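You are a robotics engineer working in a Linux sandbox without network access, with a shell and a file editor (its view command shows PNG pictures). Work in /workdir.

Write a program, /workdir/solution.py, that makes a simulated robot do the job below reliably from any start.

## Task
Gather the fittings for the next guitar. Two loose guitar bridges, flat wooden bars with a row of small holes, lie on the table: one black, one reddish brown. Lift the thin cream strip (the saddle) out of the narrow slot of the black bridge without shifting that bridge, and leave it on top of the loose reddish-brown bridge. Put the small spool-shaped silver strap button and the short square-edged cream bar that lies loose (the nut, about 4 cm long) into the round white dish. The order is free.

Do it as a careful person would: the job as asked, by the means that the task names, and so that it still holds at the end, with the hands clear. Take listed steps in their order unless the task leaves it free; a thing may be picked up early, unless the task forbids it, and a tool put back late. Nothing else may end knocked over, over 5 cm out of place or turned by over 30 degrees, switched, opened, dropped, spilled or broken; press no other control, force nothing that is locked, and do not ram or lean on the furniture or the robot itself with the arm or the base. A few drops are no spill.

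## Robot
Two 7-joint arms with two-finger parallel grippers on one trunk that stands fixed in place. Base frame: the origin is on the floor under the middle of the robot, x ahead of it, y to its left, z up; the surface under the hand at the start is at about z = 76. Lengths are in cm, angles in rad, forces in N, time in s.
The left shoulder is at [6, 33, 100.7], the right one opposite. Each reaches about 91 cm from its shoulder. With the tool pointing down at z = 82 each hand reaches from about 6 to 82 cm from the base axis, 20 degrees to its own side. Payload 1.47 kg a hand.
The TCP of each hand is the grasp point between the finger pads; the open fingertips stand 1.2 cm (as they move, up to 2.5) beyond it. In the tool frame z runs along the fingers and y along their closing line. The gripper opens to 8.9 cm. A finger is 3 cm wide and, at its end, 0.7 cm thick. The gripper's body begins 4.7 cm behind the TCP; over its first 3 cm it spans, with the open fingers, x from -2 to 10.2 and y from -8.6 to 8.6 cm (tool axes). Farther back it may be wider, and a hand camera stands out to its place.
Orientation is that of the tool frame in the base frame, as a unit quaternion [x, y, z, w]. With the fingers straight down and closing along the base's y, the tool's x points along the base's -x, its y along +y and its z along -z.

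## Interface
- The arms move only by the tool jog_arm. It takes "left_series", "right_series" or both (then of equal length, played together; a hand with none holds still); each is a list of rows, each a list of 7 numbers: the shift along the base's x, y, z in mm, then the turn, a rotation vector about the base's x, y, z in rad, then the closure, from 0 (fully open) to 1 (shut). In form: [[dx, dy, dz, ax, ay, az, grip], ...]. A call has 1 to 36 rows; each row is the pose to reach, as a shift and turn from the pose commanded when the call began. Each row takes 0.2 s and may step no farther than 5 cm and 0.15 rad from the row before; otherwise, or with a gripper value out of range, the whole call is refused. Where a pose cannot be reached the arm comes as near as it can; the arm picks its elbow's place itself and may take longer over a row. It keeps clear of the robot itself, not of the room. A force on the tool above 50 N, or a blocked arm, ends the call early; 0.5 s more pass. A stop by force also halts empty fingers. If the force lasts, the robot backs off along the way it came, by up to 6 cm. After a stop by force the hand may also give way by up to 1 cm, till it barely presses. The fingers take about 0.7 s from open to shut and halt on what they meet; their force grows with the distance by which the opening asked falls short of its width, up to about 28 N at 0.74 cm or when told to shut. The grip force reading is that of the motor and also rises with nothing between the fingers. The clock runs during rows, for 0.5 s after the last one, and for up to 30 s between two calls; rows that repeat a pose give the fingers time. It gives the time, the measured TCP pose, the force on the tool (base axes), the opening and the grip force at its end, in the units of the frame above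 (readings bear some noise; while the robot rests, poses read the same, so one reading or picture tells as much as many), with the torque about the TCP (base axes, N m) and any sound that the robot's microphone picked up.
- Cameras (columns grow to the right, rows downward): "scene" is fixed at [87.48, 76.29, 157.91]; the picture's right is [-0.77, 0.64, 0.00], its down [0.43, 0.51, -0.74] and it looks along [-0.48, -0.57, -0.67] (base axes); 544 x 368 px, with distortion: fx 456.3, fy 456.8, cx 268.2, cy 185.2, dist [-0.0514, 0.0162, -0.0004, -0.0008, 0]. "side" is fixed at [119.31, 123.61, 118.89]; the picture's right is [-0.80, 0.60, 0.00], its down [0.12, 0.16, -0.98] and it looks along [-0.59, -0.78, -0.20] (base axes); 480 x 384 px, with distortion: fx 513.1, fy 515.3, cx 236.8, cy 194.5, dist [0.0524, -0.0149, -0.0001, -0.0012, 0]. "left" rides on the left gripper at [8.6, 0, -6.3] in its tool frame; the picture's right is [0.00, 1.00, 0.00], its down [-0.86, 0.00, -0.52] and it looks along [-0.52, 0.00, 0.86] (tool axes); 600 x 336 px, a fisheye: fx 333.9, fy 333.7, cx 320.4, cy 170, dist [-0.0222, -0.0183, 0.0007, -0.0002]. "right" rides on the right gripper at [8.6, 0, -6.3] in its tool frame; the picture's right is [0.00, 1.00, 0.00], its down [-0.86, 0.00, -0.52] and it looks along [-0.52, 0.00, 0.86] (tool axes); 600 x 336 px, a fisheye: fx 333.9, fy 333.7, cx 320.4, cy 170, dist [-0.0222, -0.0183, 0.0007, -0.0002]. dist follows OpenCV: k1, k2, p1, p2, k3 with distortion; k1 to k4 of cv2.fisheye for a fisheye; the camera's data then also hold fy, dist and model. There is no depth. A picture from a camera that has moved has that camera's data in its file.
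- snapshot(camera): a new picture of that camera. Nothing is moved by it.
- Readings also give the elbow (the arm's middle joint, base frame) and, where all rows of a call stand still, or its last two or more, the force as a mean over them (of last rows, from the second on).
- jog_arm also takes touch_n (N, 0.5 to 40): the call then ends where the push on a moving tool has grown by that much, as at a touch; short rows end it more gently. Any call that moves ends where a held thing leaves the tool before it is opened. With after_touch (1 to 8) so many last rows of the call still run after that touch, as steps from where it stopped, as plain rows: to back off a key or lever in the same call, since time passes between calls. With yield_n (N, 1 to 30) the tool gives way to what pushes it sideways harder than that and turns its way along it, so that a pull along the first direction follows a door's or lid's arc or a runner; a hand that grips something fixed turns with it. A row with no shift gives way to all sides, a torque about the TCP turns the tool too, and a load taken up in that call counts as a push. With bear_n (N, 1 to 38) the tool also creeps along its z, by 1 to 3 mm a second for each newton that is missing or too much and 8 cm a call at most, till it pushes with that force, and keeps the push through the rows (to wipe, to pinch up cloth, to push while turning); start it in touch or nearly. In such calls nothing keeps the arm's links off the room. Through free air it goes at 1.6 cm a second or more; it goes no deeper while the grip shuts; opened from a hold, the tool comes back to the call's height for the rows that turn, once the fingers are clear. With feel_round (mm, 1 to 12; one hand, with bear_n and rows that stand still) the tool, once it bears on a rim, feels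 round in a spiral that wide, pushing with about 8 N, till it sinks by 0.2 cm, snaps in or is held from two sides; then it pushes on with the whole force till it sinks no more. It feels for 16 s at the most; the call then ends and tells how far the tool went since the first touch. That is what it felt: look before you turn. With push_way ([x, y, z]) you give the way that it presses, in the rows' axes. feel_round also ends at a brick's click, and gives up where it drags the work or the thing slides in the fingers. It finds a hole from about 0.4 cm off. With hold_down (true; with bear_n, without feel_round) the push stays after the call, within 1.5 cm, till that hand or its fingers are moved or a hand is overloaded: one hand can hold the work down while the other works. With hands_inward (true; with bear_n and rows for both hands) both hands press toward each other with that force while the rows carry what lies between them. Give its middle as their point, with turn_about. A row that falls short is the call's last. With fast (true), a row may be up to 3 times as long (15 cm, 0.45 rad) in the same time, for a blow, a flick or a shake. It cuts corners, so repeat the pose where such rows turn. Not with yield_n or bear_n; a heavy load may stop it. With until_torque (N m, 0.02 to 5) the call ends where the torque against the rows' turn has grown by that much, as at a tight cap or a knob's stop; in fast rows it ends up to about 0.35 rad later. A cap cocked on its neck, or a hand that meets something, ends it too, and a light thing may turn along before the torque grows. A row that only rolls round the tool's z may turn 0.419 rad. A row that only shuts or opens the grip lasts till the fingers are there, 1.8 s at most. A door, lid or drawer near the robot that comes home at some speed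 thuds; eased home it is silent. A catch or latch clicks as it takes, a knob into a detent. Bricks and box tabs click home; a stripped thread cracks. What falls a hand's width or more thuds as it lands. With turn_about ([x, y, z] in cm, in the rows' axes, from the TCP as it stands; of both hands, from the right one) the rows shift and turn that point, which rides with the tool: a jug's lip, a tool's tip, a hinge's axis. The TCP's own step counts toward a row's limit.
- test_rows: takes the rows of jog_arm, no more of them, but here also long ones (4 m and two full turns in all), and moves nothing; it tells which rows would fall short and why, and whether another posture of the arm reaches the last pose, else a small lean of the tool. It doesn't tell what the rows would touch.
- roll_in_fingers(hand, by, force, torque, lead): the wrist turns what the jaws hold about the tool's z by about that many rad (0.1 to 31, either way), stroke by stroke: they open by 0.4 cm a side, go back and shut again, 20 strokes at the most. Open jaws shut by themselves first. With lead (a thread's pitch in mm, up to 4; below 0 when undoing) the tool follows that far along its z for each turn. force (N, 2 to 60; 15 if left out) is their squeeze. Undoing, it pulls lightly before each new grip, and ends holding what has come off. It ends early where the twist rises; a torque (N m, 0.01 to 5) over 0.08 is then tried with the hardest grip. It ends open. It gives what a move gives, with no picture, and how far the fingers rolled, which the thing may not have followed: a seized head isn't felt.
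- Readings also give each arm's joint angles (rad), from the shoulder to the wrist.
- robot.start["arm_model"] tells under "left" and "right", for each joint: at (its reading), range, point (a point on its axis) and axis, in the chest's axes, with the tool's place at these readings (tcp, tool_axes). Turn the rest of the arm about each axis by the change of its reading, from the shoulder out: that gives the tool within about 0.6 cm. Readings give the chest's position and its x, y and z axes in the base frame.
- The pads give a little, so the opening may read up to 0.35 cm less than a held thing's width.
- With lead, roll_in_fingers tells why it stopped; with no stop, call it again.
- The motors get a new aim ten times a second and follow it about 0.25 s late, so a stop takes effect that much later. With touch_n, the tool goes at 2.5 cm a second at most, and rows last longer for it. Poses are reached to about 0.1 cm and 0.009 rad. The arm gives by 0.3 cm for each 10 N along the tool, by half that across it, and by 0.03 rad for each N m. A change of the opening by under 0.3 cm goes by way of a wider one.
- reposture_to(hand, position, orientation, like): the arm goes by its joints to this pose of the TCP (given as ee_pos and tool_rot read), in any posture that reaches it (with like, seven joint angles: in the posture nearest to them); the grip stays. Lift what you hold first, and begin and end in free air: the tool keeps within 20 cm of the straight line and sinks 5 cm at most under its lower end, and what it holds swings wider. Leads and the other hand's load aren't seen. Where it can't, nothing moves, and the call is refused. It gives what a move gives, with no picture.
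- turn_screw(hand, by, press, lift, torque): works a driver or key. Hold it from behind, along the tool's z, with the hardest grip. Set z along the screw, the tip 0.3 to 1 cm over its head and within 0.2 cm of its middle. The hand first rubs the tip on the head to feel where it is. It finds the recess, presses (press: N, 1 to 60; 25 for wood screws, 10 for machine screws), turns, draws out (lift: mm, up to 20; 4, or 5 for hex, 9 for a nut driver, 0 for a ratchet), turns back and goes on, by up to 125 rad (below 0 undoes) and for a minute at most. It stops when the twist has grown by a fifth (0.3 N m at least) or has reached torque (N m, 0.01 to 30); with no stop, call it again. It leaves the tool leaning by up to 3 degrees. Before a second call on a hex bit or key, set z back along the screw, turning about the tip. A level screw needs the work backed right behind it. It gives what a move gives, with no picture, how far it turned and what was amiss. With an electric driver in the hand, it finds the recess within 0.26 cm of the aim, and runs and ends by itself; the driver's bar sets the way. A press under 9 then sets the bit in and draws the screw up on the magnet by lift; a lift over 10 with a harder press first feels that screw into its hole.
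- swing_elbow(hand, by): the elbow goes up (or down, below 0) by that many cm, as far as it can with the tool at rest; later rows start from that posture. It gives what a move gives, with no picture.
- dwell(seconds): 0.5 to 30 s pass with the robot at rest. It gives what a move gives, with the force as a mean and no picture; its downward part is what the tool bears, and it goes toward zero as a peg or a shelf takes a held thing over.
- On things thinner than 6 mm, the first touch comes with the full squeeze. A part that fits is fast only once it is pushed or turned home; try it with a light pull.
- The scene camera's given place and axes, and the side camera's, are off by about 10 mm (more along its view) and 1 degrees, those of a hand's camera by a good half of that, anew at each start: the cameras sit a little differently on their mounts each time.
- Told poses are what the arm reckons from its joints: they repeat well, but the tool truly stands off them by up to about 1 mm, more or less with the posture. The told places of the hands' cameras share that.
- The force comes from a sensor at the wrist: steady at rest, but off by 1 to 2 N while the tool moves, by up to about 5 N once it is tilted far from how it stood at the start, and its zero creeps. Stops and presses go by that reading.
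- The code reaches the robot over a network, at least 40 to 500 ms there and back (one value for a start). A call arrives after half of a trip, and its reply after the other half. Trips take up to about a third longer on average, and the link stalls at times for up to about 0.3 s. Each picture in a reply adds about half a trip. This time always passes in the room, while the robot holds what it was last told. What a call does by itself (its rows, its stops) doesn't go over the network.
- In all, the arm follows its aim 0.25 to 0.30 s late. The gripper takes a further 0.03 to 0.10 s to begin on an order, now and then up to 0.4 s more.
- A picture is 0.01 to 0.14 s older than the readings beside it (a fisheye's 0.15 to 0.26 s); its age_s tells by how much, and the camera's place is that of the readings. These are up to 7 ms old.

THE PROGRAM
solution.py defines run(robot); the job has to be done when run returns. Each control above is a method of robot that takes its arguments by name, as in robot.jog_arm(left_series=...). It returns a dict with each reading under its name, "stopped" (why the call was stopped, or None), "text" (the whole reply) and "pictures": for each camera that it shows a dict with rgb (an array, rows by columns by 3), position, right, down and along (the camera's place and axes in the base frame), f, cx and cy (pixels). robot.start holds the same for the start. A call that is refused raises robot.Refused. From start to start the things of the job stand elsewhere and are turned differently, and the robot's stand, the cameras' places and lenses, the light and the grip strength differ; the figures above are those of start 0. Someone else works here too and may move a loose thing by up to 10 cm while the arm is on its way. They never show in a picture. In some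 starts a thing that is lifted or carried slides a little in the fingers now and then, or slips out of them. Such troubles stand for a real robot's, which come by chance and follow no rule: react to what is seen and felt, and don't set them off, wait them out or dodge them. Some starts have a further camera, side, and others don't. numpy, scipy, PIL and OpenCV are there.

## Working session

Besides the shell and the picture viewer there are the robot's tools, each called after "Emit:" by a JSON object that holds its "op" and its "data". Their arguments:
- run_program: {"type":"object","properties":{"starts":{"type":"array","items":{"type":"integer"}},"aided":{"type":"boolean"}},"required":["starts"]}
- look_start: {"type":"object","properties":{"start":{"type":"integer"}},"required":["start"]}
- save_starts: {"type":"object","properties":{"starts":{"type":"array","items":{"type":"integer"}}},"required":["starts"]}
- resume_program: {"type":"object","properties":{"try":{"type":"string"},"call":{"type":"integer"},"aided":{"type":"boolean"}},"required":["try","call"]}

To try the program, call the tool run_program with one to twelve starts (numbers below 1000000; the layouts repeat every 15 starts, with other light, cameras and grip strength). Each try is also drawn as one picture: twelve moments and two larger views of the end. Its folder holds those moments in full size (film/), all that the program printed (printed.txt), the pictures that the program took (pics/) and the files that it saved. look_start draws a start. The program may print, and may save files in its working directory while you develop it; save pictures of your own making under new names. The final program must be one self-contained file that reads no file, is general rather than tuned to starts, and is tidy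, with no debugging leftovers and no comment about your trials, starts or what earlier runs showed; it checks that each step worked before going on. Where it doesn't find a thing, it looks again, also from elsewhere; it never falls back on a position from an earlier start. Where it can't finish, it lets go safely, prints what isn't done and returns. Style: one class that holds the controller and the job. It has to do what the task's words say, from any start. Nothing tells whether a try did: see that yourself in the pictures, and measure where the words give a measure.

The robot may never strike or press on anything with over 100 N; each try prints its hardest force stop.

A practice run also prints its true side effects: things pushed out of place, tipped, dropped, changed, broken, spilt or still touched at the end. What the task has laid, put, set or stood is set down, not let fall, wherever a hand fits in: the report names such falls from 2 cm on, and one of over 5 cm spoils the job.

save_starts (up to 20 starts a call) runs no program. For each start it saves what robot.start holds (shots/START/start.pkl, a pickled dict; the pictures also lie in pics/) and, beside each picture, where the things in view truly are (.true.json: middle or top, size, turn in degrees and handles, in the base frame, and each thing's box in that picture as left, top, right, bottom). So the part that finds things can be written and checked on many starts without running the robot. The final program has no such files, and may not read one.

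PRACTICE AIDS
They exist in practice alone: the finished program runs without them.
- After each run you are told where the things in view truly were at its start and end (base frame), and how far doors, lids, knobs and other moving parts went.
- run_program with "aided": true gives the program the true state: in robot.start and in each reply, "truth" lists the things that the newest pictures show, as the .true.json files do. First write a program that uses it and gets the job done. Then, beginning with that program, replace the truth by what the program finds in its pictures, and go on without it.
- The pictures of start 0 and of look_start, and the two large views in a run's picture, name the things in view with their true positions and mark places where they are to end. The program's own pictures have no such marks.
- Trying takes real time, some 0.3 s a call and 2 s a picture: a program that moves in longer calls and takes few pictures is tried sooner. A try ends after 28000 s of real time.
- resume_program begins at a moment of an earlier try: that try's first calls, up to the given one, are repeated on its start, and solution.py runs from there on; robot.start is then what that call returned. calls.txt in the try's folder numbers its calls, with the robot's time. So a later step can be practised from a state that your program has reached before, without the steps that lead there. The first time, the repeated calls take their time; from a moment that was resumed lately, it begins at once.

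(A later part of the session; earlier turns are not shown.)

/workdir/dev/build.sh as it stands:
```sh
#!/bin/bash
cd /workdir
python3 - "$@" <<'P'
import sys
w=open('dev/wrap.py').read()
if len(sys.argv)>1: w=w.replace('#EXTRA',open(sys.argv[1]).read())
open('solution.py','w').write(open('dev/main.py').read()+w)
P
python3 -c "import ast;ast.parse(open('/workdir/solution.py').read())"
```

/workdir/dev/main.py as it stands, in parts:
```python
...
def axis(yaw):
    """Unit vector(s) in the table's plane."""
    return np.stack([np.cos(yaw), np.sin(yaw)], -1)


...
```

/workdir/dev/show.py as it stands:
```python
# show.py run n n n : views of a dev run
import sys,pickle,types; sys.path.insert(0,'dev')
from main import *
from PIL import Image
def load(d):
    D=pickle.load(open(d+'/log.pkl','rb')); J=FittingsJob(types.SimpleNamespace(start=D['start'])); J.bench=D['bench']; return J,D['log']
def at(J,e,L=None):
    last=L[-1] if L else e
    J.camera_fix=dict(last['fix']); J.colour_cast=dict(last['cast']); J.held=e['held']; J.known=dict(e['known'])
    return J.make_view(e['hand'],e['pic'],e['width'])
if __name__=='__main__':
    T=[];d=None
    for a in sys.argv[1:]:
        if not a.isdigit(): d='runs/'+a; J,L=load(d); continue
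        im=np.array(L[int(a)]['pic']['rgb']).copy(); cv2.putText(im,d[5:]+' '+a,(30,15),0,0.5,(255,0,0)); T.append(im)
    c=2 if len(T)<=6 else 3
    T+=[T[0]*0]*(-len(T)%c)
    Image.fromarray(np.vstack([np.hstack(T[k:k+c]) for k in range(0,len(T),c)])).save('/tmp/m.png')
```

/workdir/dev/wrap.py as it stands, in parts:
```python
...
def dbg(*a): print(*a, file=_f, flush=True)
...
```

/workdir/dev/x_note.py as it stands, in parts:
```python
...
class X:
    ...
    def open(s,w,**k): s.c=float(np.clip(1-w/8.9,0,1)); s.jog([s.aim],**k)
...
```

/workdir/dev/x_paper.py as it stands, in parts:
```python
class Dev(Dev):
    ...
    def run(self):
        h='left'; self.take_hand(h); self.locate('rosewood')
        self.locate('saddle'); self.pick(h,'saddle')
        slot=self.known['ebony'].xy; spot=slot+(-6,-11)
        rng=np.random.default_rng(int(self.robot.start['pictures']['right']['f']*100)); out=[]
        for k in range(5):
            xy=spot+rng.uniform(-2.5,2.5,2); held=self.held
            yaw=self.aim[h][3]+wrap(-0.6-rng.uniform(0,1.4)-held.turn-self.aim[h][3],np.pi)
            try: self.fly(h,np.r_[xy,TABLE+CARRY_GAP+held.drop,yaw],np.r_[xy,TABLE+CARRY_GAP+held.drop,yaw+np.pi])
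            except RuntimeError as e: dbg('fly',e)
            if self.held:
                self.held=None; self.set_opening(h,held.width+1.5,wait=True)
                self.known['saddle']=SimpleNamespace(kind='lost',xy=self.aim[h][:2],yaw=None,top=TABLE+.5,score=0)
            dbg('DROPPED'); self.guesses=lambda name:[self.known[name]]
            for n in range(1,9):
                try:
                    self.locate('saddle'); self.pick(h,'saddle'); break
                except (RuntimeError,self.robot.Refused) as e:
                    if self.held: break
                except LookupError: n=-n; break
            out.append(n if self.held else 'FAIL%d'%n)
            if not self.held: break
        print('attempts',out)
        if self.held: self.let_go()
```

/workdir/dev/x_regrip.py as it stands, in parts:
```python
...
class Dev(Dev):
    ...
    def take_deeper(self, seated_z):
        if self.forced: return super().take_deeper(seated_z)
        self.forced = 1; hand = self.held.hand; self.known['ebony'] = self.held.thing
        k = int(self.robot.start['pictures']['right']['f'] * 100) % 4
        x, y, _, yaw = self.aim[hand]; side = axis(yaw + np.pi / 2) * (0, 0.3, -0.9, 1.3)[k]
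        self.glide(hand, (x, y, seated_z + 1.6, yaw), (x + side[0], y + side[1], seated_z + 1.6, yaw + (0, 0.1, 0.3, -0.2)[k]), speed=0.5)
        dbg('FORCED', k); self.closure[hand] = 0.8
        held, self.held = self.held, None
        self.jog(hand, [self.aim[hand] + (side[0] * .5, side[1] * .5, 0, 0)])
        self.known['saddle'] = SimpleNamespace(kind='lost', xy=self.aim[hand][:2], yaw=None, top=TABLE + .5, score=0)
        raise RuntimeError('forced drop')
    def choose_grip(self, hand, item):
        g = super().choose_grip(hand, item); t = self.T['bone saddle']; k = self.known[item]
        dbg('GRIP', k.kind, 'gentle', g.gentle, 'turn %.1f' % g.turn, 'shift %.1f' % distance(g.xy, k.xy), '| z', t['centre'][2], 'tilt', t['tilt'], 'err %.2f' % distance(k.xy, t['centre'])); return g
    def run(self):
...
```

Emit:
{"op": "run_program", "data": {"starts": [31,34,36], "aided": true}}

```text
start 31: the program crashed; ended at 61 s after 33 calls; force stops 0; side effects: none; picture: runs/036_start31/film.png
truly, at the start (base frame, cm): bone saddle middle [69.2, 10.3, 77.1], turned -33.0 degrees; rosewood bridge middle [35.8, -19.1, 76.4], turned -112.0 degrees; strap button middle [38.4, -2.6, 76.7], turned 70.0 degrees; glue dish middle [46.1, -25.8, 77.7], turned 178.0 degrees; bone nut middle [32.1, -0.5, 76.3], turned 138.0 degrees; ebony bridge middle [68.9, 9.7, 76.7], turned -33.0 degrees; notebook cover middle [64.0, 52.9, 77.0], turned to -0.0 degrees (shut 0.0, open 170.0); black notebook middle [64.0, 52.9, 76.5], turned 8.0 degrees
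truly, at the end (base frame, cm): bone saddle middle [69.2, 10.2, 77.6], turned -47.0 degrees; rosewood bridge middle [35.8, -19.1, 76.4], turned -112.0 degrees; strap button middle [38.4, -2.6, 76.7], turned 70.0 degrees; glue dish middle [46.1, -25.8, 77.7], turned 178.0 degrees; bone nut middle [32.1, -0.5, 76.3], turned 138.0 degrees; ebony bridge middle [68.8, 9.7, 76.7], turned -33.0 degrees; pebble middle [70.1, -0.3, 76.9], turned 50.0 degrees; pebble middle [76.8, 1.9, 76.9], turned 0.0 degrees; bridge pin middle [74.0, -0.3, 76.6], turned 25.0 degrees; paper note middle [64.8, -1.7, 76.2], its own corners [[62.8, -7.1, 76.0], [69.9, -4.2, 76.1], [66.7, 3.6, 76.3], [59.6, 0.8, 76.0]], 100% lying open; bridge pin middle [79.8, 1.2, 76.6], turned 12.0 degrees; paper note middle [79.0, -12.0, 76.1], its own corners [[76.9, -18.2, 76.0], [85.3, -13.7, 76.1], [81.1, -5.8, 76.0], [72.7, -10.2, 76.1]], 100% lying open; work mat middle [96.2, 18.8, 76.1], turned -4.0 degrees; glue brush middle [63.5, -59.0, 76.8], turned 92.0 degrees; moisture meter key middle [66.6, -80.4, 78.2], slid to -0.0 (shut 0.0, open 0.2); moisture meter middle [67.1, -78.5, 77.1], turned 75.0 degrees
truly, parts that move: notebook cover turns from 0 (shut) to 170 (open) degrees: -0 at the start, -0 to -0 on the way, -0 at the end; moisture meter key slides from 0 (shut) to 2 (open) mm: -0 at the start, -0 to -0 on the way, -0 at the end
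Traceback (most recent call last):
  File "solution.py", line 1230, in run
    try: j.run()
         ~~~~~^^
  File "solution.py", line 1205, in run
    self.locate('saddle'); self.pick(h,'saddle')
                           ~~~~~~~~~^^^^^^^^^^^^
  File "solution.py", line 1189, in pick
    try: super().pick(hand, item)
         ~~~~~~~~~~~~^^^^^^^^^^^^
  File "solution.py", line 964, in pick
    self.take_deeper(z)
    ~~~~~~~~~~~~~~~~^^^
  File "solution.py", line 977, in take_deeper
    self.pick(hand, "saddle")
    ~~~~~~~~~^^^^^^^^^^^^^^^^
  File "solution.py", line 1189, in pick
    try: super().pick(hand, item)
         ~~~~~~~~~~~~^^^^^^^^^^^^
  File "solution.py", line 937, in pick
    thing, grip = self.known[item], self.choose_grip(hand, item)
                                    ~~~~~~~~~~~~~~~~^^^^^^^^^^^^
  File "solution.py", line 1202, in choose_grip
    dbg('GRIP',k.kind,'wood %.2f'%k.on_wood,'gentle',g.gentle,'turn %.1f'%g.turn,'shift %.1f'%distance(g.xy,k.xy),'| z',t['centre'][2],'tilt',t['tilt'],'err %.2f'%distance(k.xy,t['centre'])); return g
                                  ^^^^^^^^^
AttributeError: 'types.SimpleNamespace' object has no attribute 'on_wood'

start 34: the program crashed; ended at 78 s after 34 calls; force stops 0; side effects: none; picture: runs/036_start34/film.png
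truly, at the start (base frame, cm): bone saddle middle [74.2, 20.3, 77.1], turned -33.0 degrees; rosewood bridge middle [55.0, 9.9, 76.4], turned -180.0 degrees; strap button middle [61.4, -14.9, 76.7], turned -126.0 degrees; glue dish middle [54.4, 2.3, 77.7], turned -15.0 degrees; bone nut middle [46.7, -30.9, 76.3], turned 49.0 degrees; ebony bridge middle [73.9, 19.7, 76.7], turned -33.0 degrees; paper note middle [69.8, 8.3, 76.2], its own corners [[67.8, 2.9, 76.0], [74.9, 5.8, 76.1], [71.7, 13.6, 76.3], [64.6, 10.8, 76.0]], 100% lying open
truly, at the end (base frame, cm): bone saddle middle [74.3, 20.3, 77.6], turned -47.0 degrees; rosewood bridge middle [55.0, 9.9, 76.4], turned -180.0 degrees; strap button middle [61.4, -14.9, 76.7], turned -126.0 degrees; glue dish middle [54.4, 2.3, 77.7], turned -15.0 degrees; bone nut middle [46.7, -30.9, 76.3], turned 49.0 degrees; ebony bridge middle [73.9, 19.7, 76.7], turned -33.0 degrees; pebble middle [75.1, 9.7, 76.9], turned 50.0 degrees; pebble middle [81.8, 11.9, 76.9], turned 0.0 degrees; bridge pin middle [79.0, 9.7, 76.6], turned 25.0 degrees; paper note middle [69.8, 8.3, 76.2], its own corners [[67.8, 2.9, 76.0], [74.9, 5.8, 76.1], [71.7, 13.6, 76.3], [64.6, 10.8, 76.0]], 100% lying open; bridge pin middle [84.8, 11.2, 76.6], turned 12.0 degrees; paper note middle [84.0, -2.0, 76.1], its own corners [[81.9, -8.2, 76.0], [90.3, -3.7, 76.1], [86.1, 4.2, 76.0], [77.7, -0.2, 76.1]], 100% lying open; work mat middle [101.2, 28.8, 76.1], turned -4.0 degrees; pebble middle [94.8, 0.6, 76.8], turned 10.0 degrees; paper note middle [93.4, -1.7, 76.1], its own corners [[95.0, -6.9, 76.0], [98.5, -0.2, 76.0], [91.8, 3.4, 76.0], [88.3, -3.3, 76.0]], 100% lying open; moisture meter key middle [71.6, -70.4, 78.2], slid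 to -0.0 (shut 0.0, open 0.2)
truly, parts that move: moisture meter key slides from 0 (shut) to 2 (open) mm: -0 at the start, -0 to -0 on the way, -0 at the end
Traceback (most recent call last):
  File "solution.py", line 1230, in run
    try: j.run()
         ~~~~~^^
  File "solution.py", line 1205, in run
    self.locate('saddle'); self.pick(h,'saddle')
                           ~~~~~~~~~^^^^^^^^^^^^
  File "solution.py", line 1189, in pick
    try: super().pick(hand, item)
         ~~~~~~~~~~~~^^^^^^^^^^^^
  File "solution.py", line 964, in pick
    self.take_deeper(z)
    ~~~~~~~~~~~~~~~~^^^
  File "solution.py", line 977, in take_deeper
    self.pick(hand, "saddle")
    ~~~~~~~~~^^^^^^^^^^^^^^^^
  File "solution.py", line 1189, in pick
    try: super().pick(hand, item)
         ~~~~~~~~~~~~^^^^^^^^^^^^
  File "solution.py", line 937, in pick
    thing, grip = self.known[item], self.choose_grip(hand, item)
                                    ~~~~~~~~~~~~~~~~^^^^^^^^^^^^
  File "solution.py", line 1202, in choose_grip
    dbg('GRIP',k.kind,'wood %.2f'%k.on_wood,'gentle',g.gentle,'turn %.1f'%g.turn,'shift %.1f'%distance(g.xy,k.xy),'| z',t['centre'][2],'tilt',t['tilt'],'err %.2f'%distance(k.xy,t['centre'])); return g
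                                  ^^^^^^^^^
AttributeError: 'types.SimpleNamespace' object has no attribute 'on_wood'

start 36: the program crashed; ended at 72 s after 34 calls; force stops 0; side effects: none; picture: runs/036_start36/film.png
truly, at the start (base frame, cm): bone saddle middle [74.2, 20.3, 77.1], turned -33.0 degrees; rosewood bridge middle [48.6, 5.7, 76.4], turned -80.0 degrees; strap button middle [41.5, 8.6, 76.7], turned 95.0 degrees; glue dish middle [57.8, -12.1, 77.7], turned -139.0 degrees; bone nut middle [40.0, -8.7, 76.3], turned -31.0 degrees; ebony bridge middle [73.9, 19.7, 76.7], turned -33.0 degrees; paper note middle [69.8, 8.3, 76.2], its own corners [[67.8, 2.9, 76.0], [74.9, 5.8, 76.1], [71.7, 13.6, 76.3], [64.6, 10.8, 76.0]], 100% lying open
truly, at the end (base frame, cm): bone saddle middle [74.2, 20.2, 77.6], turned -48.0 degrees; rosewood bridge middle [48.6, 5.7, 76.4], turned -80.0 degrees; strap button middle [41.5, 8.6, 76.7], turned 95.0 degrees; glue dish middle [57.8, -12.1, 77.7], turned -139.0 degrees; bone nut middle [40.0, -8.7, 76.3], turned -31.0 degrees; ebony bridge middle [73.8, 19.7, 76.7], turned -34.0 degrees; pebble middle [75.1, 9.7, 76.9], turned 50.0 degrees; pebble middle [81.8, 11.9, 76.9], turned 0.0 degrees; bridge pin middle [79.0, 9.7, 76.6], turned 25.0 degrees; paper note middle [69.8, 8.3, 76.2], its own corners [[67.8, 2.9, 76.0], [74.9, 5.8, 76.1], [71.7, 13.6, 76.3], [64.6, 10.8, 76.0]], 100% lying open; bridge pin middle [84.8, 11.2, 76.6], turned 12.0 degrees; paper note middle [84.0, -2.0, 76.1], its own corners [[81.9, -8.2, 76.0], [90.3, -3.7, 76.1], [86.1, 4.2, 76.0], [77.7, -0.2, 76.1]], 100% lying open; pebble middle [94.8, 0.6, 76.8], turned 10.0 degrees; work mat middle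 [101.2, 28.8, 76.1], turned -4.0 degrees; paper note middle [93.4, -1.7, 76.1], its own corners [[95.0, -6.9, 76.0], [98.5, -0.2, 76.0], [91.8, 3.4, 76.0], [88.3, -3.3, 76.0]], 100% lying open; moisture meter key middle [71.6, -70.4, 78.2], slid to -0.0 (shut 0.0, open 0.2)
truly, parts that move: moisture meter key slides from 0 (shut) to 2 (open) mm: -0 at the start, -0 to -0 on the way, -0 at the end
Traceback (most recent call last):
  File "solution.py", line 1230, in run
    try: j.run()
         ~~~~~^^
  File "solution.py", line 1205, in run
    self.locate('saddle'); self.pick(h,'saddle')
                           ~~~~~~~~~^^^^^^^^^^^^
  File "solution.py", line 1189, in pick
    try: super().pick(hand, item)
         ~~~~~~~~~~~~^^^^^^^^^^^^
  File "solution.py", line 964, in pick
    self.take_deeper(z)
    ~~~~~~~~~~~~~~~~^^^
  File "solution.py", line 977, in take_deeper
    self.pick(hand, "saddle")
    ~~~~~~~~~^^^^^^^^^^^^^^^^
  File "solution.py", line 1189, in pick
    try: super().pick(hand, item)
         ~~~~~~~~~~~~^^^^^^^^^^^^
  File "solution.py", line 937, in pick
    thing, grip = self.known[item], self.choose_grip(hand, item)
                                    ~~~~~~~~~~~~~~~~^^^^^^^^^^^^
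  File "solution.py", line 1202, in choose_grip
    dbg('GRIP',k.kind,'wood %.2f'%k.on_wood,'gentle',g.gentle,'turn %.1f'%g.turn,'shift %.1f'%distance(g.xy,k.xy),'| z',t['centre'][2],'tilt',t['tilt'],'err %.2f'%distance(k.xy,t['centre'])); return g
                                  ^^^^^^^^^
AttributeError: 'types.SimpleNamespace' object has no attribute 'on_wood'
```

```bash
cd /workdir; python3 - <<'P'
s=open('dev/x_paper.py').read()
s=s.replace("'wood %.2f'%k.on_wood","'wood %.2f paper %.2f'%(getattr(k,'on_wood',-1),getattr(k,'on_paper',-1))")
s=s.replace("int(self.robot.start['pictures']['right']['f']*100)","int(np.asarray(self.robot.start['pictures']['right']['rgb']).sum())")
open('dev/x_paper.py','w').write(s)
s=open('dev/x_regrip.py').read()
s=s.replace("k = int(self.robot.start['pictures']['right']['f'] * 100) % 4","rng = np.random.default_rng(int(np.asarray(self.robot.start['pictures']['right']['rgb']).sum())); k = rng.uniform(-1, 1, 3)")
s=s.replace("side = axis(yaw + np.pi / 2) * (0, 0.3, -0.9, 1.3)[k]","side = axis(yaw + np.pi / 2) * 2.2 * k[0]")
s=s.replace("(x + side[0], y + side[1], seated_z + 1.6, yaw + (0, 0.1, 0.3, -0.2)[k])","(x + side[0], y + side[1], seated_z + 3.0 + k[2], yaw + 0.4 * k[1])")
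s=s.replace("dbg('GRIP', k.kind,","dbg('GRIP', k.kind, 'paper %.2f' % getattr(k, 'on_paper', -1),")
open('dev/x_regrip.py','w').write(s)
P
bash dev/build.sh dev/x_regrip.py
```

```text
(no output)
```

Emit:
{"op": "run_program", "data": {"starts": [32,35,33,30,37,38,31,34], "aided": true}}

```text
start 32: the program ran to its end; ended at 122 s after 70 calls; force stops 0; side effects: none; picture: runs/037_start32/film.png
truly, at the start (base frame, cm): bone saddle middle [69.2, 20.3, 77.1], turned -33.0 degrees; rosewood bridge middle [39.3, 8.5, 76.4], turned 166.0 degrees; strap button middle [40.9, -7.4, 76.7], turned 60.0 degrees; glue dish middle [33.5, -24.8, 77.7], turned -174.0 degrees; bone nut middle [48.0, -27.5, 76.3], turned -103.0 degrees; ebony bridge middle [68.9, 19.7, 76.7], turned -33.0 degrees; notebook cover middle [64.0, 62.9, 77.0], turned to -0.0 degrees (shut 0.0, open 170.0); black notebook middle [64.0, 62.9, 76.5], turned 8.0 degrees
truly, at the end (base frame, cm): bone saddle middle [39.7, 8.4, 77.3], turned 166.0 degrees; rosewood bridge middle [39.3, 8.5, 76.4], turned 166.0 degrees; strap button middle [40.9, -7.4, 76.7], turned 60.0 degrees; glue dish middle [33.5, -24.8, 77.7], turned -174.0 degrees; bone nut middle [48.0, -27.5, 76.3], turned -103.0 degrees; ebony bridge middle [68.9, 19.8, 76.7], turned -33.0 degrees; notebook cover middle [64.0, 62.9, 77.0], turned to -0.0 degrees (shut 0.0, open 170.0); black notebook middle [64.0, 62.9, 76.5], turned 8.0 degrees; moisture meter key middle [66.6, -70.4, 78.2], slid to -0.0 (shut 0.0, open 0.2); moisture meter middle [67.1, -68.5, 77.1], turned 75.0 degrees; glue brush middle [63.5, -49.0, 76.8], turned 92.0 degrees; beeswax block middle [77.0, -64.0, 77.0],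 turned 60.0 degrees; felt buffing block middle [77.0, -74.0, 77.5], turned 20.0 degrees
truly, parts that move: notebook cover turns from 0 (shut) to 170 (open) degrees: -0 at the start, -0 to -0 on the way, -0 at the end; moisture meter key slides from 0 (shut) to 2 (open) mm: -0 at the start, -0 to -0 on the way, -0 at the end
saddle: forced drop; trying again
True

start 35: the program ran to its end; ended at 219 s after 108 calls; force stops 0; side effects: none; picture: runs/037_start35/film.png
truly, at the start (base frame, cm): bone saddle middle [69.2, 15.3, 77.1], turned -33.0 degrees; rosewood bridge middle [43.2, -2.6, 76.4], turned -109.0 degrees; strap button middle [30.1, -14.7, 76.7], turned 167.0 degrees; glue dish middle [42.1, -25.6, 77.7], turned 15.0 degrees; bone nut middle [55.3, -33.2, 76.3], turned 29.0 degrees; ebony bridge middle [68.9, 14.7, 76.7], turned -33.0 degrees; glue brush middle [63.5, -54.0, 76.8], turned 92.0 degrees; notebook cover middle [64.0, 57.9, 77.0], turned to -0.0 degrees (shut 0.0, open 170.0); black notebook middle [64.0, 57.9, 76.5], turned 8.0 degrees
truly, at the end (base frame, cm): bone saddle middle [43.2, -2.7, 77.3], turned -108.0 degrees; rosewood bridge middle [43.3, -2.8, 76.4], turned -108.0 degrees; strap button middle [30.1, -14.7, 76.7], turned 167.0 degrees; glue dish middle [42.1, -25.6, 77.7], turned 15.0 degrees; bone nut middle [55.3, -33.2, 76.3], turned 29.0 degrees; ebony bridge middle [68.9, 14.7, 76.7], turned -33.0 degrees; notebook cover middle [64.0, 57.9, 77.0], turned to -0.0 degrees (shut 0.0, open 170.0); black notebook middle [64.0, 57.9, 76.5], turned 8.0 degrees; glue brush middle [63.5, -54.0, 76.8], turned 92.0 degrees; moisture meter key middle [66.6, -75.4, 78.2], slid to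 -0.0 (shut 0.0, open 0.2); moisture meter middle [67.1, -73.5, 77.1], turned 75.0 degrees; beeswax block middle [77.0, -69.0, 77.0], turned 60.0 degrees; felt buffing block middle [77.0, -79.0, 77.5], turned 20.0 degrees
truly, parts that move: notebook cover turns from 0 (shut) to 170 (open) degrees: -0 at the start, -0 to -0 on the way, -0 at the end; moisture meter key slides from 0 (shut) to 2 (open) mm: -0 at the start, -0 to -0 on the way, -0 at the end
saddle: forced drop; trying again
saddle: it is no longer under the hand; trying again
True

start 33: the program ran to its end; ended at 514 s after 275 calls; force stops 0; side effects: none; picture: runs/037_start33/film.png
truly, at the start (base frame, cm): bone saddle middle [74.2, 15.3, 77.1], turned -33.0 degrees; rosewood bridge middle [50.6, 2.9, 76.4], turned 16.0 degrees; strap button middle [42.0, -29.0, 76.7], turned -100.0 degrees; glue dish middle [55.0, -27.3, 77.7], turned 33.0 degrees; bone nut middle [60.7, -18.8, 76.3], turned 59.0 degrees; ebony bridge middle [73.9, 14.7, 76.7], turned -33.0 degrees; notebook cover middle [69.0, 57.9, 77.0], turned to -0.0 degrees (shut 0.0, open 170.0); black notebook middle [69.0, 57.9, 76.5], turned 8.0 degrees
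truly, at the end (base frame, cm): bone saddle middle [75.6, 16.6, 76.4], turned -30.0 degrees; rosewood bridge middle [50.6, 2.9, 76.4], turned 16.0 degrees; strap button middle [42.0, -29.0, 76.7], turned -100.0 degrees; glue dish middle [55.0, -27.3, 77.7], turned 33.0 degrees; bone nut middle [60.7, -18.8, 76.3], turned 59.0 degrees; ebony bridge middle [73.3, 13.7, 76.7], turned -24.0 degrees; notebook cover middle [69.0, 57.9, 77.0], turned to -0.0 degrees (shut 0.0, open 170.0); black notebook middle [69.0, 57.9, 76.5], turned 8.0 degrees; glue brush middle [68.5, -54.0, 76.8], turned 92.0 degrees; moisture meter key middle [71.6, -75.4, 78.2], slid to -0.0 (shut 0.0, open 0.2); moisture meter middle [72.1, -73.5, 77.1], turned 75.0 degrees; beeswax block middle [82.0, -69.0, 77.0], turned 60.0 degrees
truly, parts that move: notebook cover turns from 0 (shut) to 170 (open) degrees: -0 at the start, -0 to -0 on the way, -0 at the end; moisture meter key slides from 0 (shut) to 2 (open) mm: -0 at the start, -0 to -0 on the way, -0 at the end
saddle: forced drop; trying again
saddle: the fingers did not come down beside it; trying again
saddle: the fingers did not close on it; trying again
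saddle: the fingers did not close on it; trying again
saddle: the fingers did not close on it; trying again
saddle: the fingers did not close on it; trying again
saddle: the fingers did not close on it; trying again
saddle: the fingers did not close on it; trying again
saddle: the fingers did not close on it; trying again
saddle: the fingers did not close on it; trying again
saddle: the fingers did not close on it; trying again
saddle: the fingers did not close on it; trying again
saddle: the fingers did not close on it; trying again
saddle: the fingers did not close on it; trying again
saddle: the fingers did not close on it; trying again
False

start 30: the program ran to its end; ended at 141 s after 71 calls; force stops 0; side effects: none; picture: runs/037_start30/film.png
truly, at the start (base frame, cm): bone saddle middle [74.2, 20.3, 77.1], turned -33.0 degrees; rosewood bridge middle [52.4, -10.7, 76.4], turned 109.0 degrees; strap button middle [35.8, 1.4, 76.7], turned 110.0 degrees; glue dish middle [63.2, -6.0, 77.7], turned 69.0 degrees; bone nut middle [43.5, -24.6, 76.3], turned -98.0 degrees; ebony bridge middle [73.9, 19.7, 76.7], turned -33.0 degrees; notebook cover middle [69.0, 62.9, 77.0], turned to -0.0 degrees (shut 0.0, open 170.0); black notebook middle [69.0, 62.9, 76.5], turned 8.0 degrees
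truly, at the end (base frame, cm): bone saddle middle [52.4, -11.0, 77.3], turned 108.0 degrees; rosewood bridge middle [52.4, -10.7, 76.4], turned 109.0 degrees; strap button middle [35.8, 1.4, 76.7], turned 110.0 degrees; glue dish middle [63.2, -6.0, 77.7], turned 69.0 degrees; bone nut middle [43.5, -24.6, 76.3], turned -98.0 degrees; ebony bridge middle [73.9, 19.7, 76.7], turned -33.0 degrees; notebook cover middle [69.0, 62.9, 77.0], turned to -0.0 degrees (shut 0.0, open 170.0); black notebook middle [69.0, 62.9, 76.5], turned 8.0 degrees; moisture meter key middle [71.6, -70.4, 78.2], slid to -0.0 (shut 0.0, open 0.2); moisture meter middle [72.1, -68.5, 77.1], turned 75.0 degrees; glue brush middle [68.5, -49.0, 76.8], turned 92.0 degrees; beeswax block middle [82.0, -64.0, 77.0], turned 60.0 degrees; felt buffing block middle [82.0, -74.0, 77.5], turned 20.0 degrees
truly, parts that move: notebook cover turns from 0 (shut) to 170 (open) degrees: -0 at the start, -0 to -0 on the way, -0 at the end; moisture meter key slides from 0 (shut) to 2 (open) mm: -0 at the start, -0 to -0 on the way, -0 at the end
saddle: forced drop; trying again
True

start 37: the program ran to its end; ended at 529 s after 278 calls; force stops 0; side effects: none; picture: runs/037_start37/film.png
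truly, at the start (base frame, cm): bone saddle middle [69.2, 15.3, 77.1], turned -33.0 degrees; rosewood bridge middle [47.4, 3.6, 76.4], turned -2.0 degrees; strap button middle [50.0, -6.5, 76.7], turned -28.0 degrees; glue dish middle [58.4, -34.0, 77.7], turned -20.0 degrees; bone nut middle [42.9, -7.7, 76.3], turned -142.0 degrees; ebony bridge middle [68.9, 14.7, 76.7], turned -33.0 degrees; notebook cover middle [64.0, 57.9, 77.0], turned to -0.0 degrees (shut 0.0, open 170.0); black notebook middle [64.0, 57.9, 76.5], turned 8.0 degrees; glue brush middle [63.5, -54.0, 76.8], turned 92.0 degrees
truly, at the end (base frame, cm): bone saddle middle [70.2, 16.7, 76.7], turned -33.0 degrees; rosewood bridge middle [47.4, 3.6, 76.4], turned -2.0 degrees; strap button middle [50.0, -6.5, 76.7], turned -28.0 degrees; glue dish middle [58.4, -34.0, 77.7], turned -20.0 degrees; bone nut middle [42.9, -7.7, 76.3], turned -142.0 degrees; ebony bridge middle [68.9, 14.8, 76.7], turned -34.0 degrees; notebook cover middle [64.0, 57.9, 77.0], turned to -0.0 degrees (shut 0.0, open 170.0); glue brush middle [63.5, -54.0, 76.8], turned 92.0 degrees; black notebook middle [64.0, 57.9, 76.5], turned 8.0 degrees; moisture meter key middle [66.6, -75.4, 78.2], slid to -0.0 (shut 0.0, open 0.2); moisture meter middle [67.1, -73.5, 77.1], turned 75.0 degrees; beeswax block middle [77.0, -69.0, 77.0], turned 60.0 degrees; felt buffing block middle [77.0, -79.0, 77.5], turned 20.0 degrees
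truly, parts that move: notebook cover turns from 0 (shut) to 170 (open) degrees: -0 at the start, -0 to -0 on the way, -0 at the end; moisture meter key slides from 0 (shut) to 2 (open) mm: -0 at the start, -0 to -0 on the way, -0 at the end
saddle: forced drop; trying again
saddle: the fingers did not close on it; trying again
saddle: the fingers did not close on it; trying again
saddle: the fingers did not close on it; trying again
saddle: the fingers did not close on it; trying again
saddle: the fingers did not close on it; trying again
saddle: the fingers did not close on it; trying again
saddle: the fingers did not close on it; trying again
saddle: the fingers did not close on it; trying again
saddle: the fingers did not close on it; trying again
saddle: the fingers did not close on it; trying again
saddle: the fingers did not close on it; trying again
saddle: the fingers did not close on it; trying again
saddle: the fingers did not close on it; trying again
saddle: the fingers did not close on it; trying again
False

start 38: the program ran to its end; ended at 137 s after 73 calls; force stops 0; side effects: none; picture: runs/037_start38/film.png
truly, at the start (base frame, cm): bone saddle middle [69.2, 15.3, 77.1], turned -33.0 degrees; rosewood bridge middle [52.8, -16.6, 76.4], turned -159.0 degrees; strap button middle [45.4, -24.1, 76.7], turned -143.0 degrees; glue dish middle [53.0, -28.5, 77.7], turned -87.0 degrees; bone nut middle [50.1, -6.5, 76.3], turned 41.0 degrees; ebony bridge middle [68.9, 14.7, 76.7], turned -33.0 degrees; notebook cover middle [64.0, 57.9, 77.0], turned to -0.0 degrees (shut 0.0, open 170.0); black notebook middle [64.0, 57.9, 76.5], turned 8.0 degrees
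truly, at the end (base frame, cm): bone saddle middle [52.8, -16.3, 77.3], turned -160.0 degrees; rosewood bridge middle [52.8, -16.6, 76.4], turned -159.0 degrees; strap button middle [45.4, -24.1, 76.7], turned -143.0 degrees; glue dish middle [53.0, -28.5, 77.7], turned -87.0 degrees; bone nut middle [50.1, -6.5, 76.3], turned 41.0 degrees; ebony bridge middle [68.9, 14.7, 76.7], turned -33.0 degrees; notebook cover middle [64.0, 57.9, 77.0], turned to -0.0 degrees (shut 0.0, open 170.0); glue brush middle [63.5, -54.0, 76.8], turned 92.0 degrees; moisture meter key middle [66.6, -75.4, 78.2], slid to -0.0 (shut 0.0, open 0.2); moisture meter middle [67.1, -73.5, 77.1], turned 75.0 degrees; beeswax block middle [77.0, -69.0, 77.0], turned 60.0 degrees; felt buffing block middle [77.0, -79.0, 77.5], turned 20.0 degrees
truly, parts that move: notebook cover turns from 0 (shut) to 170 (open) degrees: -0 at the start, -0 to -0 on the way, -0 at the end; moisture meter key slides from 0 (shut) to 2 (open) mm: -0 at the start, -0 to -0 on the way, -0 at the end
saddle: forced drop; trying again
True

start 31: the program ran to its end; ended at 119 s after 67 calls; force stops 0; side effects: none; picture: runs/037_start31/film.png
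truly, at the start (base frame, cm): bone saddle middle [69.2, 10.3, 77.1], turned -33.0 degrees; rosewood bridge middle [35.8, -19.1, 76.4], turned -112.0 degrees; strap button middle [38.4, -2.6, 76.7], turned 70.0 degrees; glue dish middle [46.1, -25.8, 77.7], turned 178.0 degrees; bone nut middle [32.1, -0.5, 76.3], turned 138.0 degrees; ebony bridge middle [68.9, 9.7, 76.7], turned -33.0 degrees; notebook cover middle [64.0, 52.9, 77.0], turned to -0.0 degrees (shut 0.0, open 170.0); black notebook middle [64.0, 52.9, 76.5], turned 8.0 degrees
truly, at the end (base frame, cm): bone saddle middle [35.9, -18.9, 77.3], turned -112.0 degrees; rosewood bridge middle [35.9, -19.1, 76.4], turned -112.0 degrees; strap button middle [38.4, -2.6, 76.7], turned 70.0 degrees; glue dish middle [46.1, -25.8, 77.7], turned 178.0 degrees; bone nut middle [32.1, -0.5, 76.3], turned 138.0 degrees; ebony bridge middle [68.8, 9.7, 76.7], turned -33.0 degrees; glue brush middle [63.5, -59.0, 76.8], turned 92.0 degrees; notebook cover middle [64.0, 52.9, 77.0], turned to -0.0 degrees (shut 0.0, open 170.0); black notebook middle [64.0, 52.9, 76.5], turned 8.0 degrees; moisture meter key middle [66.6, -80.4, 78.2], slid to -0.0 (shut 0.0, open 0.2); moisture meter middle [67.1, -78.5, 77.1], turned 75.0 degrees; beeswax block middle [77.0, -74.0, 77.0], turned 60.0 degrees; felt buffing block middle [77.0, -84.0, 77.5], turned 20.0 degrees
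truly, parts that move: notebook cover turns from 0 (shut) to 170 (open) degrees: -0 at the start, -0 to -0 on the way, -0 at the end; moisture meter key slides from 0 (shut) to 2 (open) mm: -0 at the start, -0 to -0 on the way, -0 at the end
saddle: forced drop; trying again
True

start 34: the program ran to its end; ended at 211 s after 104 calls; force stops 0; side effects: none; picture: runs/037_start34/film.png
truly, at the start (base frame, cm): bone saddle middle [74.2, 20.3, 77.1], turned -33.0 degrees; rosewood bridge middle [55.0, 9.9, 76.4], turned -180.0 degrees; strap button middle [61.4, -14.9, 76.7], turned -126.0 degrees; glue dish middle [54.4, 2.3, 77.7], turned -15.0 degrees; bone nut middle [46.7, -30.9, 76.3], turned 49.0 degrees; ebony bridge middle [73.9, 19.7, 76.7], turned -33.0 degrees; paper note middle [69.8, 8.3, 76.2], its own corners [[67.8, 2.9, 76.0], [74.9, 5.8, 76.1], [71.7, 13.6, 76.3], [64.6, 10.8, 76.0]], 100% lying open
truly, at the end (base frame, cm): bone saddle middle [54.8, 9.7, 77.0], turned -180.0 degrees; rosewood bridge middle [55.0, 9.9, 76.4], turned -180.0 degrees; strap button middle [61.4, -14.9, 76.7], turned -126.0 degrees; glue dish middle [54.4, 2.3, 77.7], turned -15.0 degrees; bone nut middle [46.7, -30.9, 76.3], turned 49.0 degrees; ebony bridge middle [73.9, 19.8, 76.7], turned -33.0 degrees; notebook cover middle [69.0, 62.9, 77.0], turned to -0.0 degrees (shut 0.0, open 170.0); black notebook middle [69.0, 62.9, 76.5], turned 8.0 degrees; moisture meter key middle [71.6, -70.4, 78.2], slid to -0.0 (shut 0.0, open 0.2); moisture meter middle [72.1, -68.5, 77.1], turned 75.0 degrees; glue brush middle [68.5, -49.0, 76.8], turned 92.0 degrees; beeswax block middle [82.0, -64.0, 77.0], turned 60.0 degrees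; felt buffing block middle [82.0, -74.0, 77.5], turned 20.0 degrees
truly, parts that move: moisture meter key slides from 0 (shut) to 2 (open) mm: -0 at the start, -0 to -0 on the way, -0 at the end; notebook cover turns from 0 (shut) to 170 (open) degrees: -0 at the start, -0 to -0 on the way, -0 at the end
saddle: forced drop; trying again
True
```

```bash
cd /workdir; for d in runs/037_*; do echo $d; grep -E "GRIP|FORCED|STOPPED|JOGFAIL|SET ASIDE" $d/dev.txt | cut -c1-170 | head -7; done; sed -n '/FORCED/,$p' runs/037_start37/dev.txt | head -60 | cut -c1-200; python3 dev/show.py 037_start37 7 8 9 10 037_start33 9 10
```

```text
runs/037_start30
GRIP seated paper 0.00 gentle False turn 0.0 shift 0.0 | z 77.1 tilt 0 err 0.11
FORCED [-0.75  0.61  0.33]
GRIP upright paper 0.00 gentle False turn 0.0 shift 3.0 | z 77.6 tilt 0 err 0.16
runs/037_start31
GRIP seated paper 0.00 gentle False turn 0.0 shift 0.0 | z 77.1 tilt 0 err 0.10
FORCED [-0.79  0.35  0.82]
GRIP upright paper 0.00 gentle False turn 0.0 shift 3.0 | z 77.6 tilt 0 err 0.17
runs/037_start32
GRIP seated paper 0.00 gentle False turn 0.0 shift 0.0 | z 77.1 tilt 0 err 0.25
FORCED [-0.29 -0.31 -0.84]
GRIP upright paper 0.00 gentle False turn 0.0 shift 0.0 | z 77.6 tilt 0 err 0.18
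runs/037_start33
GRIP seated paper 0.00 gentle False turn 0.0 shift 0.0 | z 77.1 tilt 0 err 0.06
FORCED [ 0.94 -0.67 -0.63]
GRIP flat paper 0.00 gentle False turn 0.0 shift 2.0 | z 76.4 tilt 90 err 0.12
GRIP flat paper 0.00 gentle False turn 0.0 shift 4.0 | z 76.4 tilt 90 err 0.12
GRIP flat paper 0.00 gentle False turn 0.0 shift 2.0 | z 76.4 tilt 90 err 0.12
GRIP flat paper 0.00 gentle False turn 0.0 shift 4.0 | z 76.4 tilt 90 err 0.09
GRIP flat paper 0.00 gentle False turn 0.0 shift 1.0 | z 76.4 tilt 90 err 0.07
runs/037_start34
GRIP seated paper 0.00 gentle False turn 0.0 shift 0.0 | z 77.1 tilt 0 err 0.13
FORCED [ 0.75 -0.52 -0.75]
GRIP flat paper 0.00 gentle False turn 0.0 shift 2.0 | z 76.4 tilt 90 err 0.10
runs/037_start35
GRIP seated paper 0.00 gentle False turn 0.0 shift 0.0 | z 77.1 tilt 0 err 0.18
FORCED [-0.34 -0.9   0.79]
GRIP upright paper 0.00 gentle False turn 1.6 shift 1.3 | z 77.6 tilt 0 err 0.32
GRIP upright paper 0.00 gentle False turn 1.6 shift 1.3 | z 77.6 tilt 0 err 0.29
GRIP upright paper 0.00 gentle False turn 1.6 shift 0.7 | z 77.3 tilt 0 err 0.06
runs/037_start37
GRIP seated paper 0.00 gentle False turn 0.0 shift 0.0 | z 77.1 tilt 0 err 0.06
FORCED [ 0.39 -0.12  0.97]
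GRIP upright paper 0.00 gentle False turn 0.0 shift 1.0 | z 76.7 tilt 0 err 0.08
GRIP upright paper 0.00 gentle False turn 0.0 shift 4.0 | z 76.7 tilt 0 err 0.03
GRIP upright paper 0.00 gentle False turn 0.0 shift 1.0 | z 76.7 tilt 0 err 0.07
GRIP upright paper 0.00 gentle False turn 0.0 shift 4.0 | z 76.7 tilt 0 err 0.09
GRIP upright paper 0.00 gentle False turn 0.0 shift 1.0 | z 76.7 tilt 0 err 0.05
runs/037_start38
GRIP seated paper 0.00 gentle False turn 0.0 shift 0.0 | z 77.1 tilt 0 err 0.09
FORCED [ 0.8  -0.84  0.85]
GRIP upright paper 0.00 gentle False turn 0.0 shift 1.0 | z 76.7 tilt 180 err 0.03
FORCED [ 0.39 -0.12  0.97]
  61.5 PICKFAIL saddle RuntimeError('forced drop') 1.79
  69.5    TRUTH bone saddle [69.2, 15.3, 77.1] -33.0 -> [70.2, 16.7, 76.7] -33.0 0
  69.5 look 7 look left [49.31  3.67 90.55 -3.17] q [-0.1   0.32  0.77  0.75] w 2.47
         find rosewood 7 rosewood 0.98 [47.81  3.7 ] err(+0.41,+0.12,0.4)
         bars upright 
         bars flat 
  69.5 ARRIVED saddle False
  73.5 look 8 look left [69.88 16.42 90.5  -2.83] q [-0.06  0.8   0.52  0.75] w 2.47
         find saddle 8 upright 0.84 [70.28 16.75] err(+0.04,+0.09,-0.1) | upright 0.37 [54.58 10.98] err(-9.99,-13.31,53.2)
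  81.2 look 9 look left [72.79 15.12 91.4  -0.58] q [0.2  0.92 0.13 2.87] w 2.47
         find saddle 9 upright 0.77 [70.21 16.78] err(-0.03,+0.07,0.0)
GRIP upright paper 0.00 gentle False turn 0.0 shift 1.0 | z 76.7 tilt 0 err 0.08
  87.8 look 10 look left [69.37 17.32 81.92 -0.58] q [0.14 0.79 0.15 2.88] w 1.69
         bars upright upright 0.89 [69.99 16.85] err(-0.26,+0.01,0.0) | upright 0.27 [74.44 15.74] err(+4.08,+1.50,-30.1)
  93.2 touch pick [69.34 17.27 79.62 -0.58] off 1.1
         closed 0.0
  96.2 PICKFAIL saddle RuntimeError('the fingers did not close on it') 1.69
 105.2 look 11 look left [49.31  3.66 90.55 -3.17] q [-0.04  0.3   0.69  0.74] w 2.47
         find rosewood 11 rosewood 0.99 [47.78  3.68] err(+0.38,+0.09,0.3)
         bars upright 
         bars flat 
 105.2 ARRIVED saddle False
 113.4 look 12 look left [72.72 15.14 91.4  -0.58] q [0.21 0.93 0.11 2.86] w 2.47
         find saddle 12 upright 0.83 [70.19 16.67] err(+0.01,-0.03,0.0)
GRIP upright paper 0.00 gentle False turn 0.0 shift 4.0 | z 76.7 tilt 0 err 0.03
 120.1 look 13 look left [66.84 18.85 81.92 -0.58] q [0.13 0.68 0.13 2.85] w 1.69
         bars upright upright 0.83 [69.91 16.92] err(-0.36,+0.02,0.0)
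 125.4 touch pick [66.87 18.89 79.63 -0.58] off 1.11
         closed 0.0
 128.3 PICKFAIL saddle RuntimeError('the fingers did not close on it') 1.69
 137.4 look 14 look left [49.28  3.64 90.55 -3.17] q [0.04 0.28 0.6  0.71] w 2.47
         find rosewood 14 rosewood 0.99 [47.78  3.69] err(+0.38,+0.10,0.4)
         bars upright 
         bars flat 
 137.4 ARRIVED saddle False
 145.3 look 15 look left [72.71 15.04 91.4  -0.58] q [0.24 0.91 0.06 2.84] w 2.47
         find saddle 15 upright 0.79 [70.17 16.76] err(-0.06,+0.04,-0.0)
GRIP upright paper 0.00 gentle False turn 0.0 shift 1.0 | z 76.7 tilt 0 err 0.07
 151.7 look 16 look left [69.34 17.31 81.92 -0.58] q [0.19 0.78 0.08 2.84] w 1.69
         bars upright upright 0.86 [70.06 16.85] err(-0.20,+0.04,0.1) | upright 0.28 [74.58 15.68] err(+4.23,+1.53,-30.8)
 157.1 touch pick [69.34 17.31 79.63 -0.57] off 1.11
         closed 0.0
 160.1 PICKFAIL saddle RuntimeError('the fingers did not close on it') 1.69
 169.1 look 17 look left [49.28  3.65 90.55 -3.17] q [0.08 0.28 0.56 0.69] w 2.47
         find rosewood 17 rosewood 1.00 [47.79  3.67] err(+0.38,+0.09,0.3)
         bars upright 
         bars flat 
 169.1 ARRIVED saddle False
 177.0 look 18 look left [72.69 15.13 91.4  -0.58] q [0.25 0.91 0.02 2.83] w 2.47
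         find saddle 18 upright 0.82 [70.15 16.77] err(-0.08,+0.03,-0.0)
GRIP upright paper 0.00 gentle False turn 0.0 shift 4.0 | z 76.7 tilt 0 err 0.09
 183.5 look 19 look left [66.8  18.95 81.92 -0.58] q [0.19 0.68 0.04 2.81] w 1.69
         bars upright upright 0.93 [69.94 16.92] err(-0.34,+0.04,0.0)
 188.8 touch pick [66.8  18.95 79.61 -0.58] off 1.09
         closed 0.0
 191.7 PICKFAIL saddle RuntimeError('the fingers did not close on it') 1.69
 200.7 look 20 look left [49.29  3.63 90.55 -3.17] q [0.11 0.27 0.53 0.69] w 2.47
         find rosewood 20 rosewood 0.98 [47.78  3.7 ] err(+0.37,+0.11,0.3)
         bars upright 
```

View /tmp/m.png

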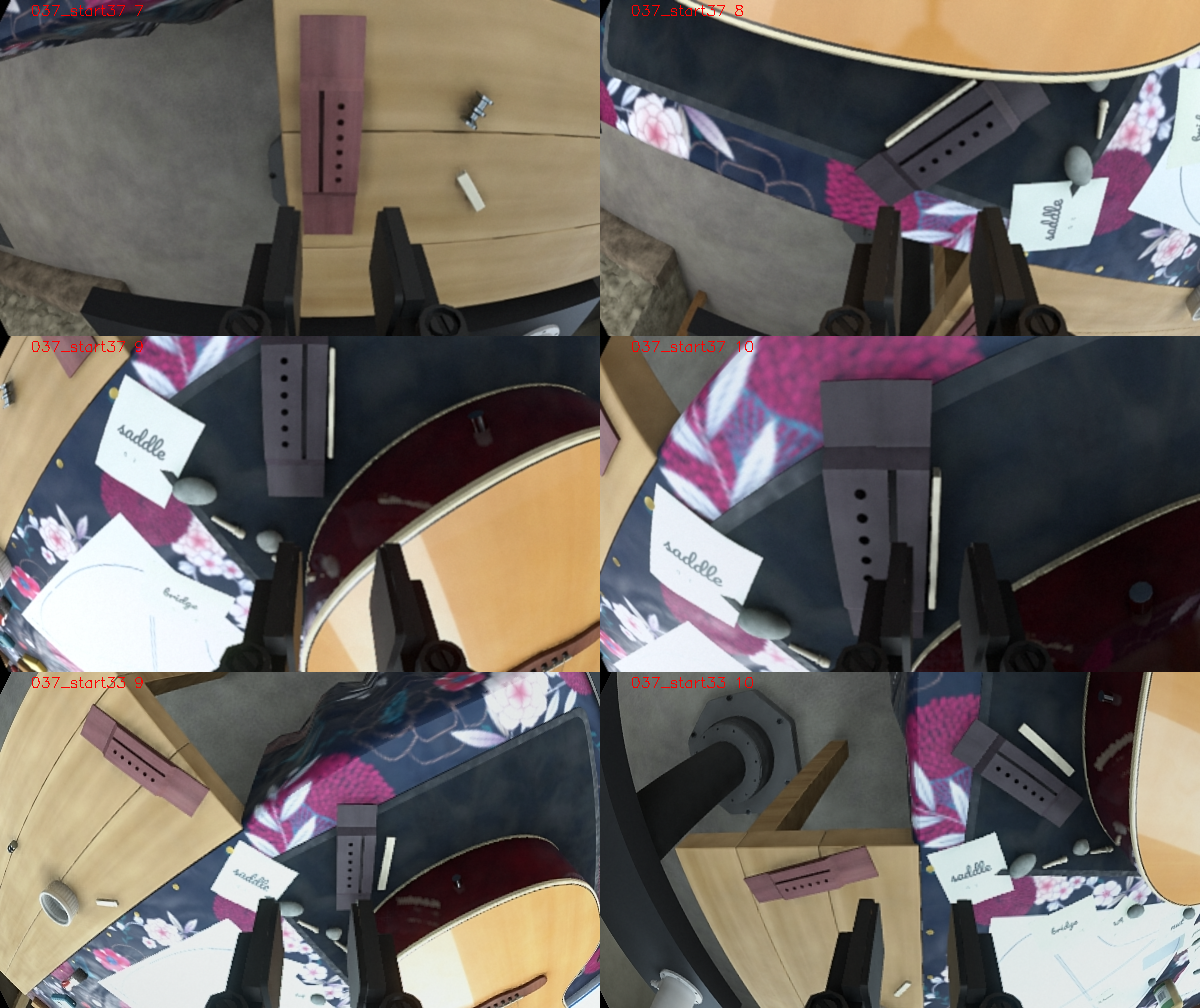

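```bash
cd /workdir; bash dev/build.sh dev/x_paper.py
```

```text
(no output)
```

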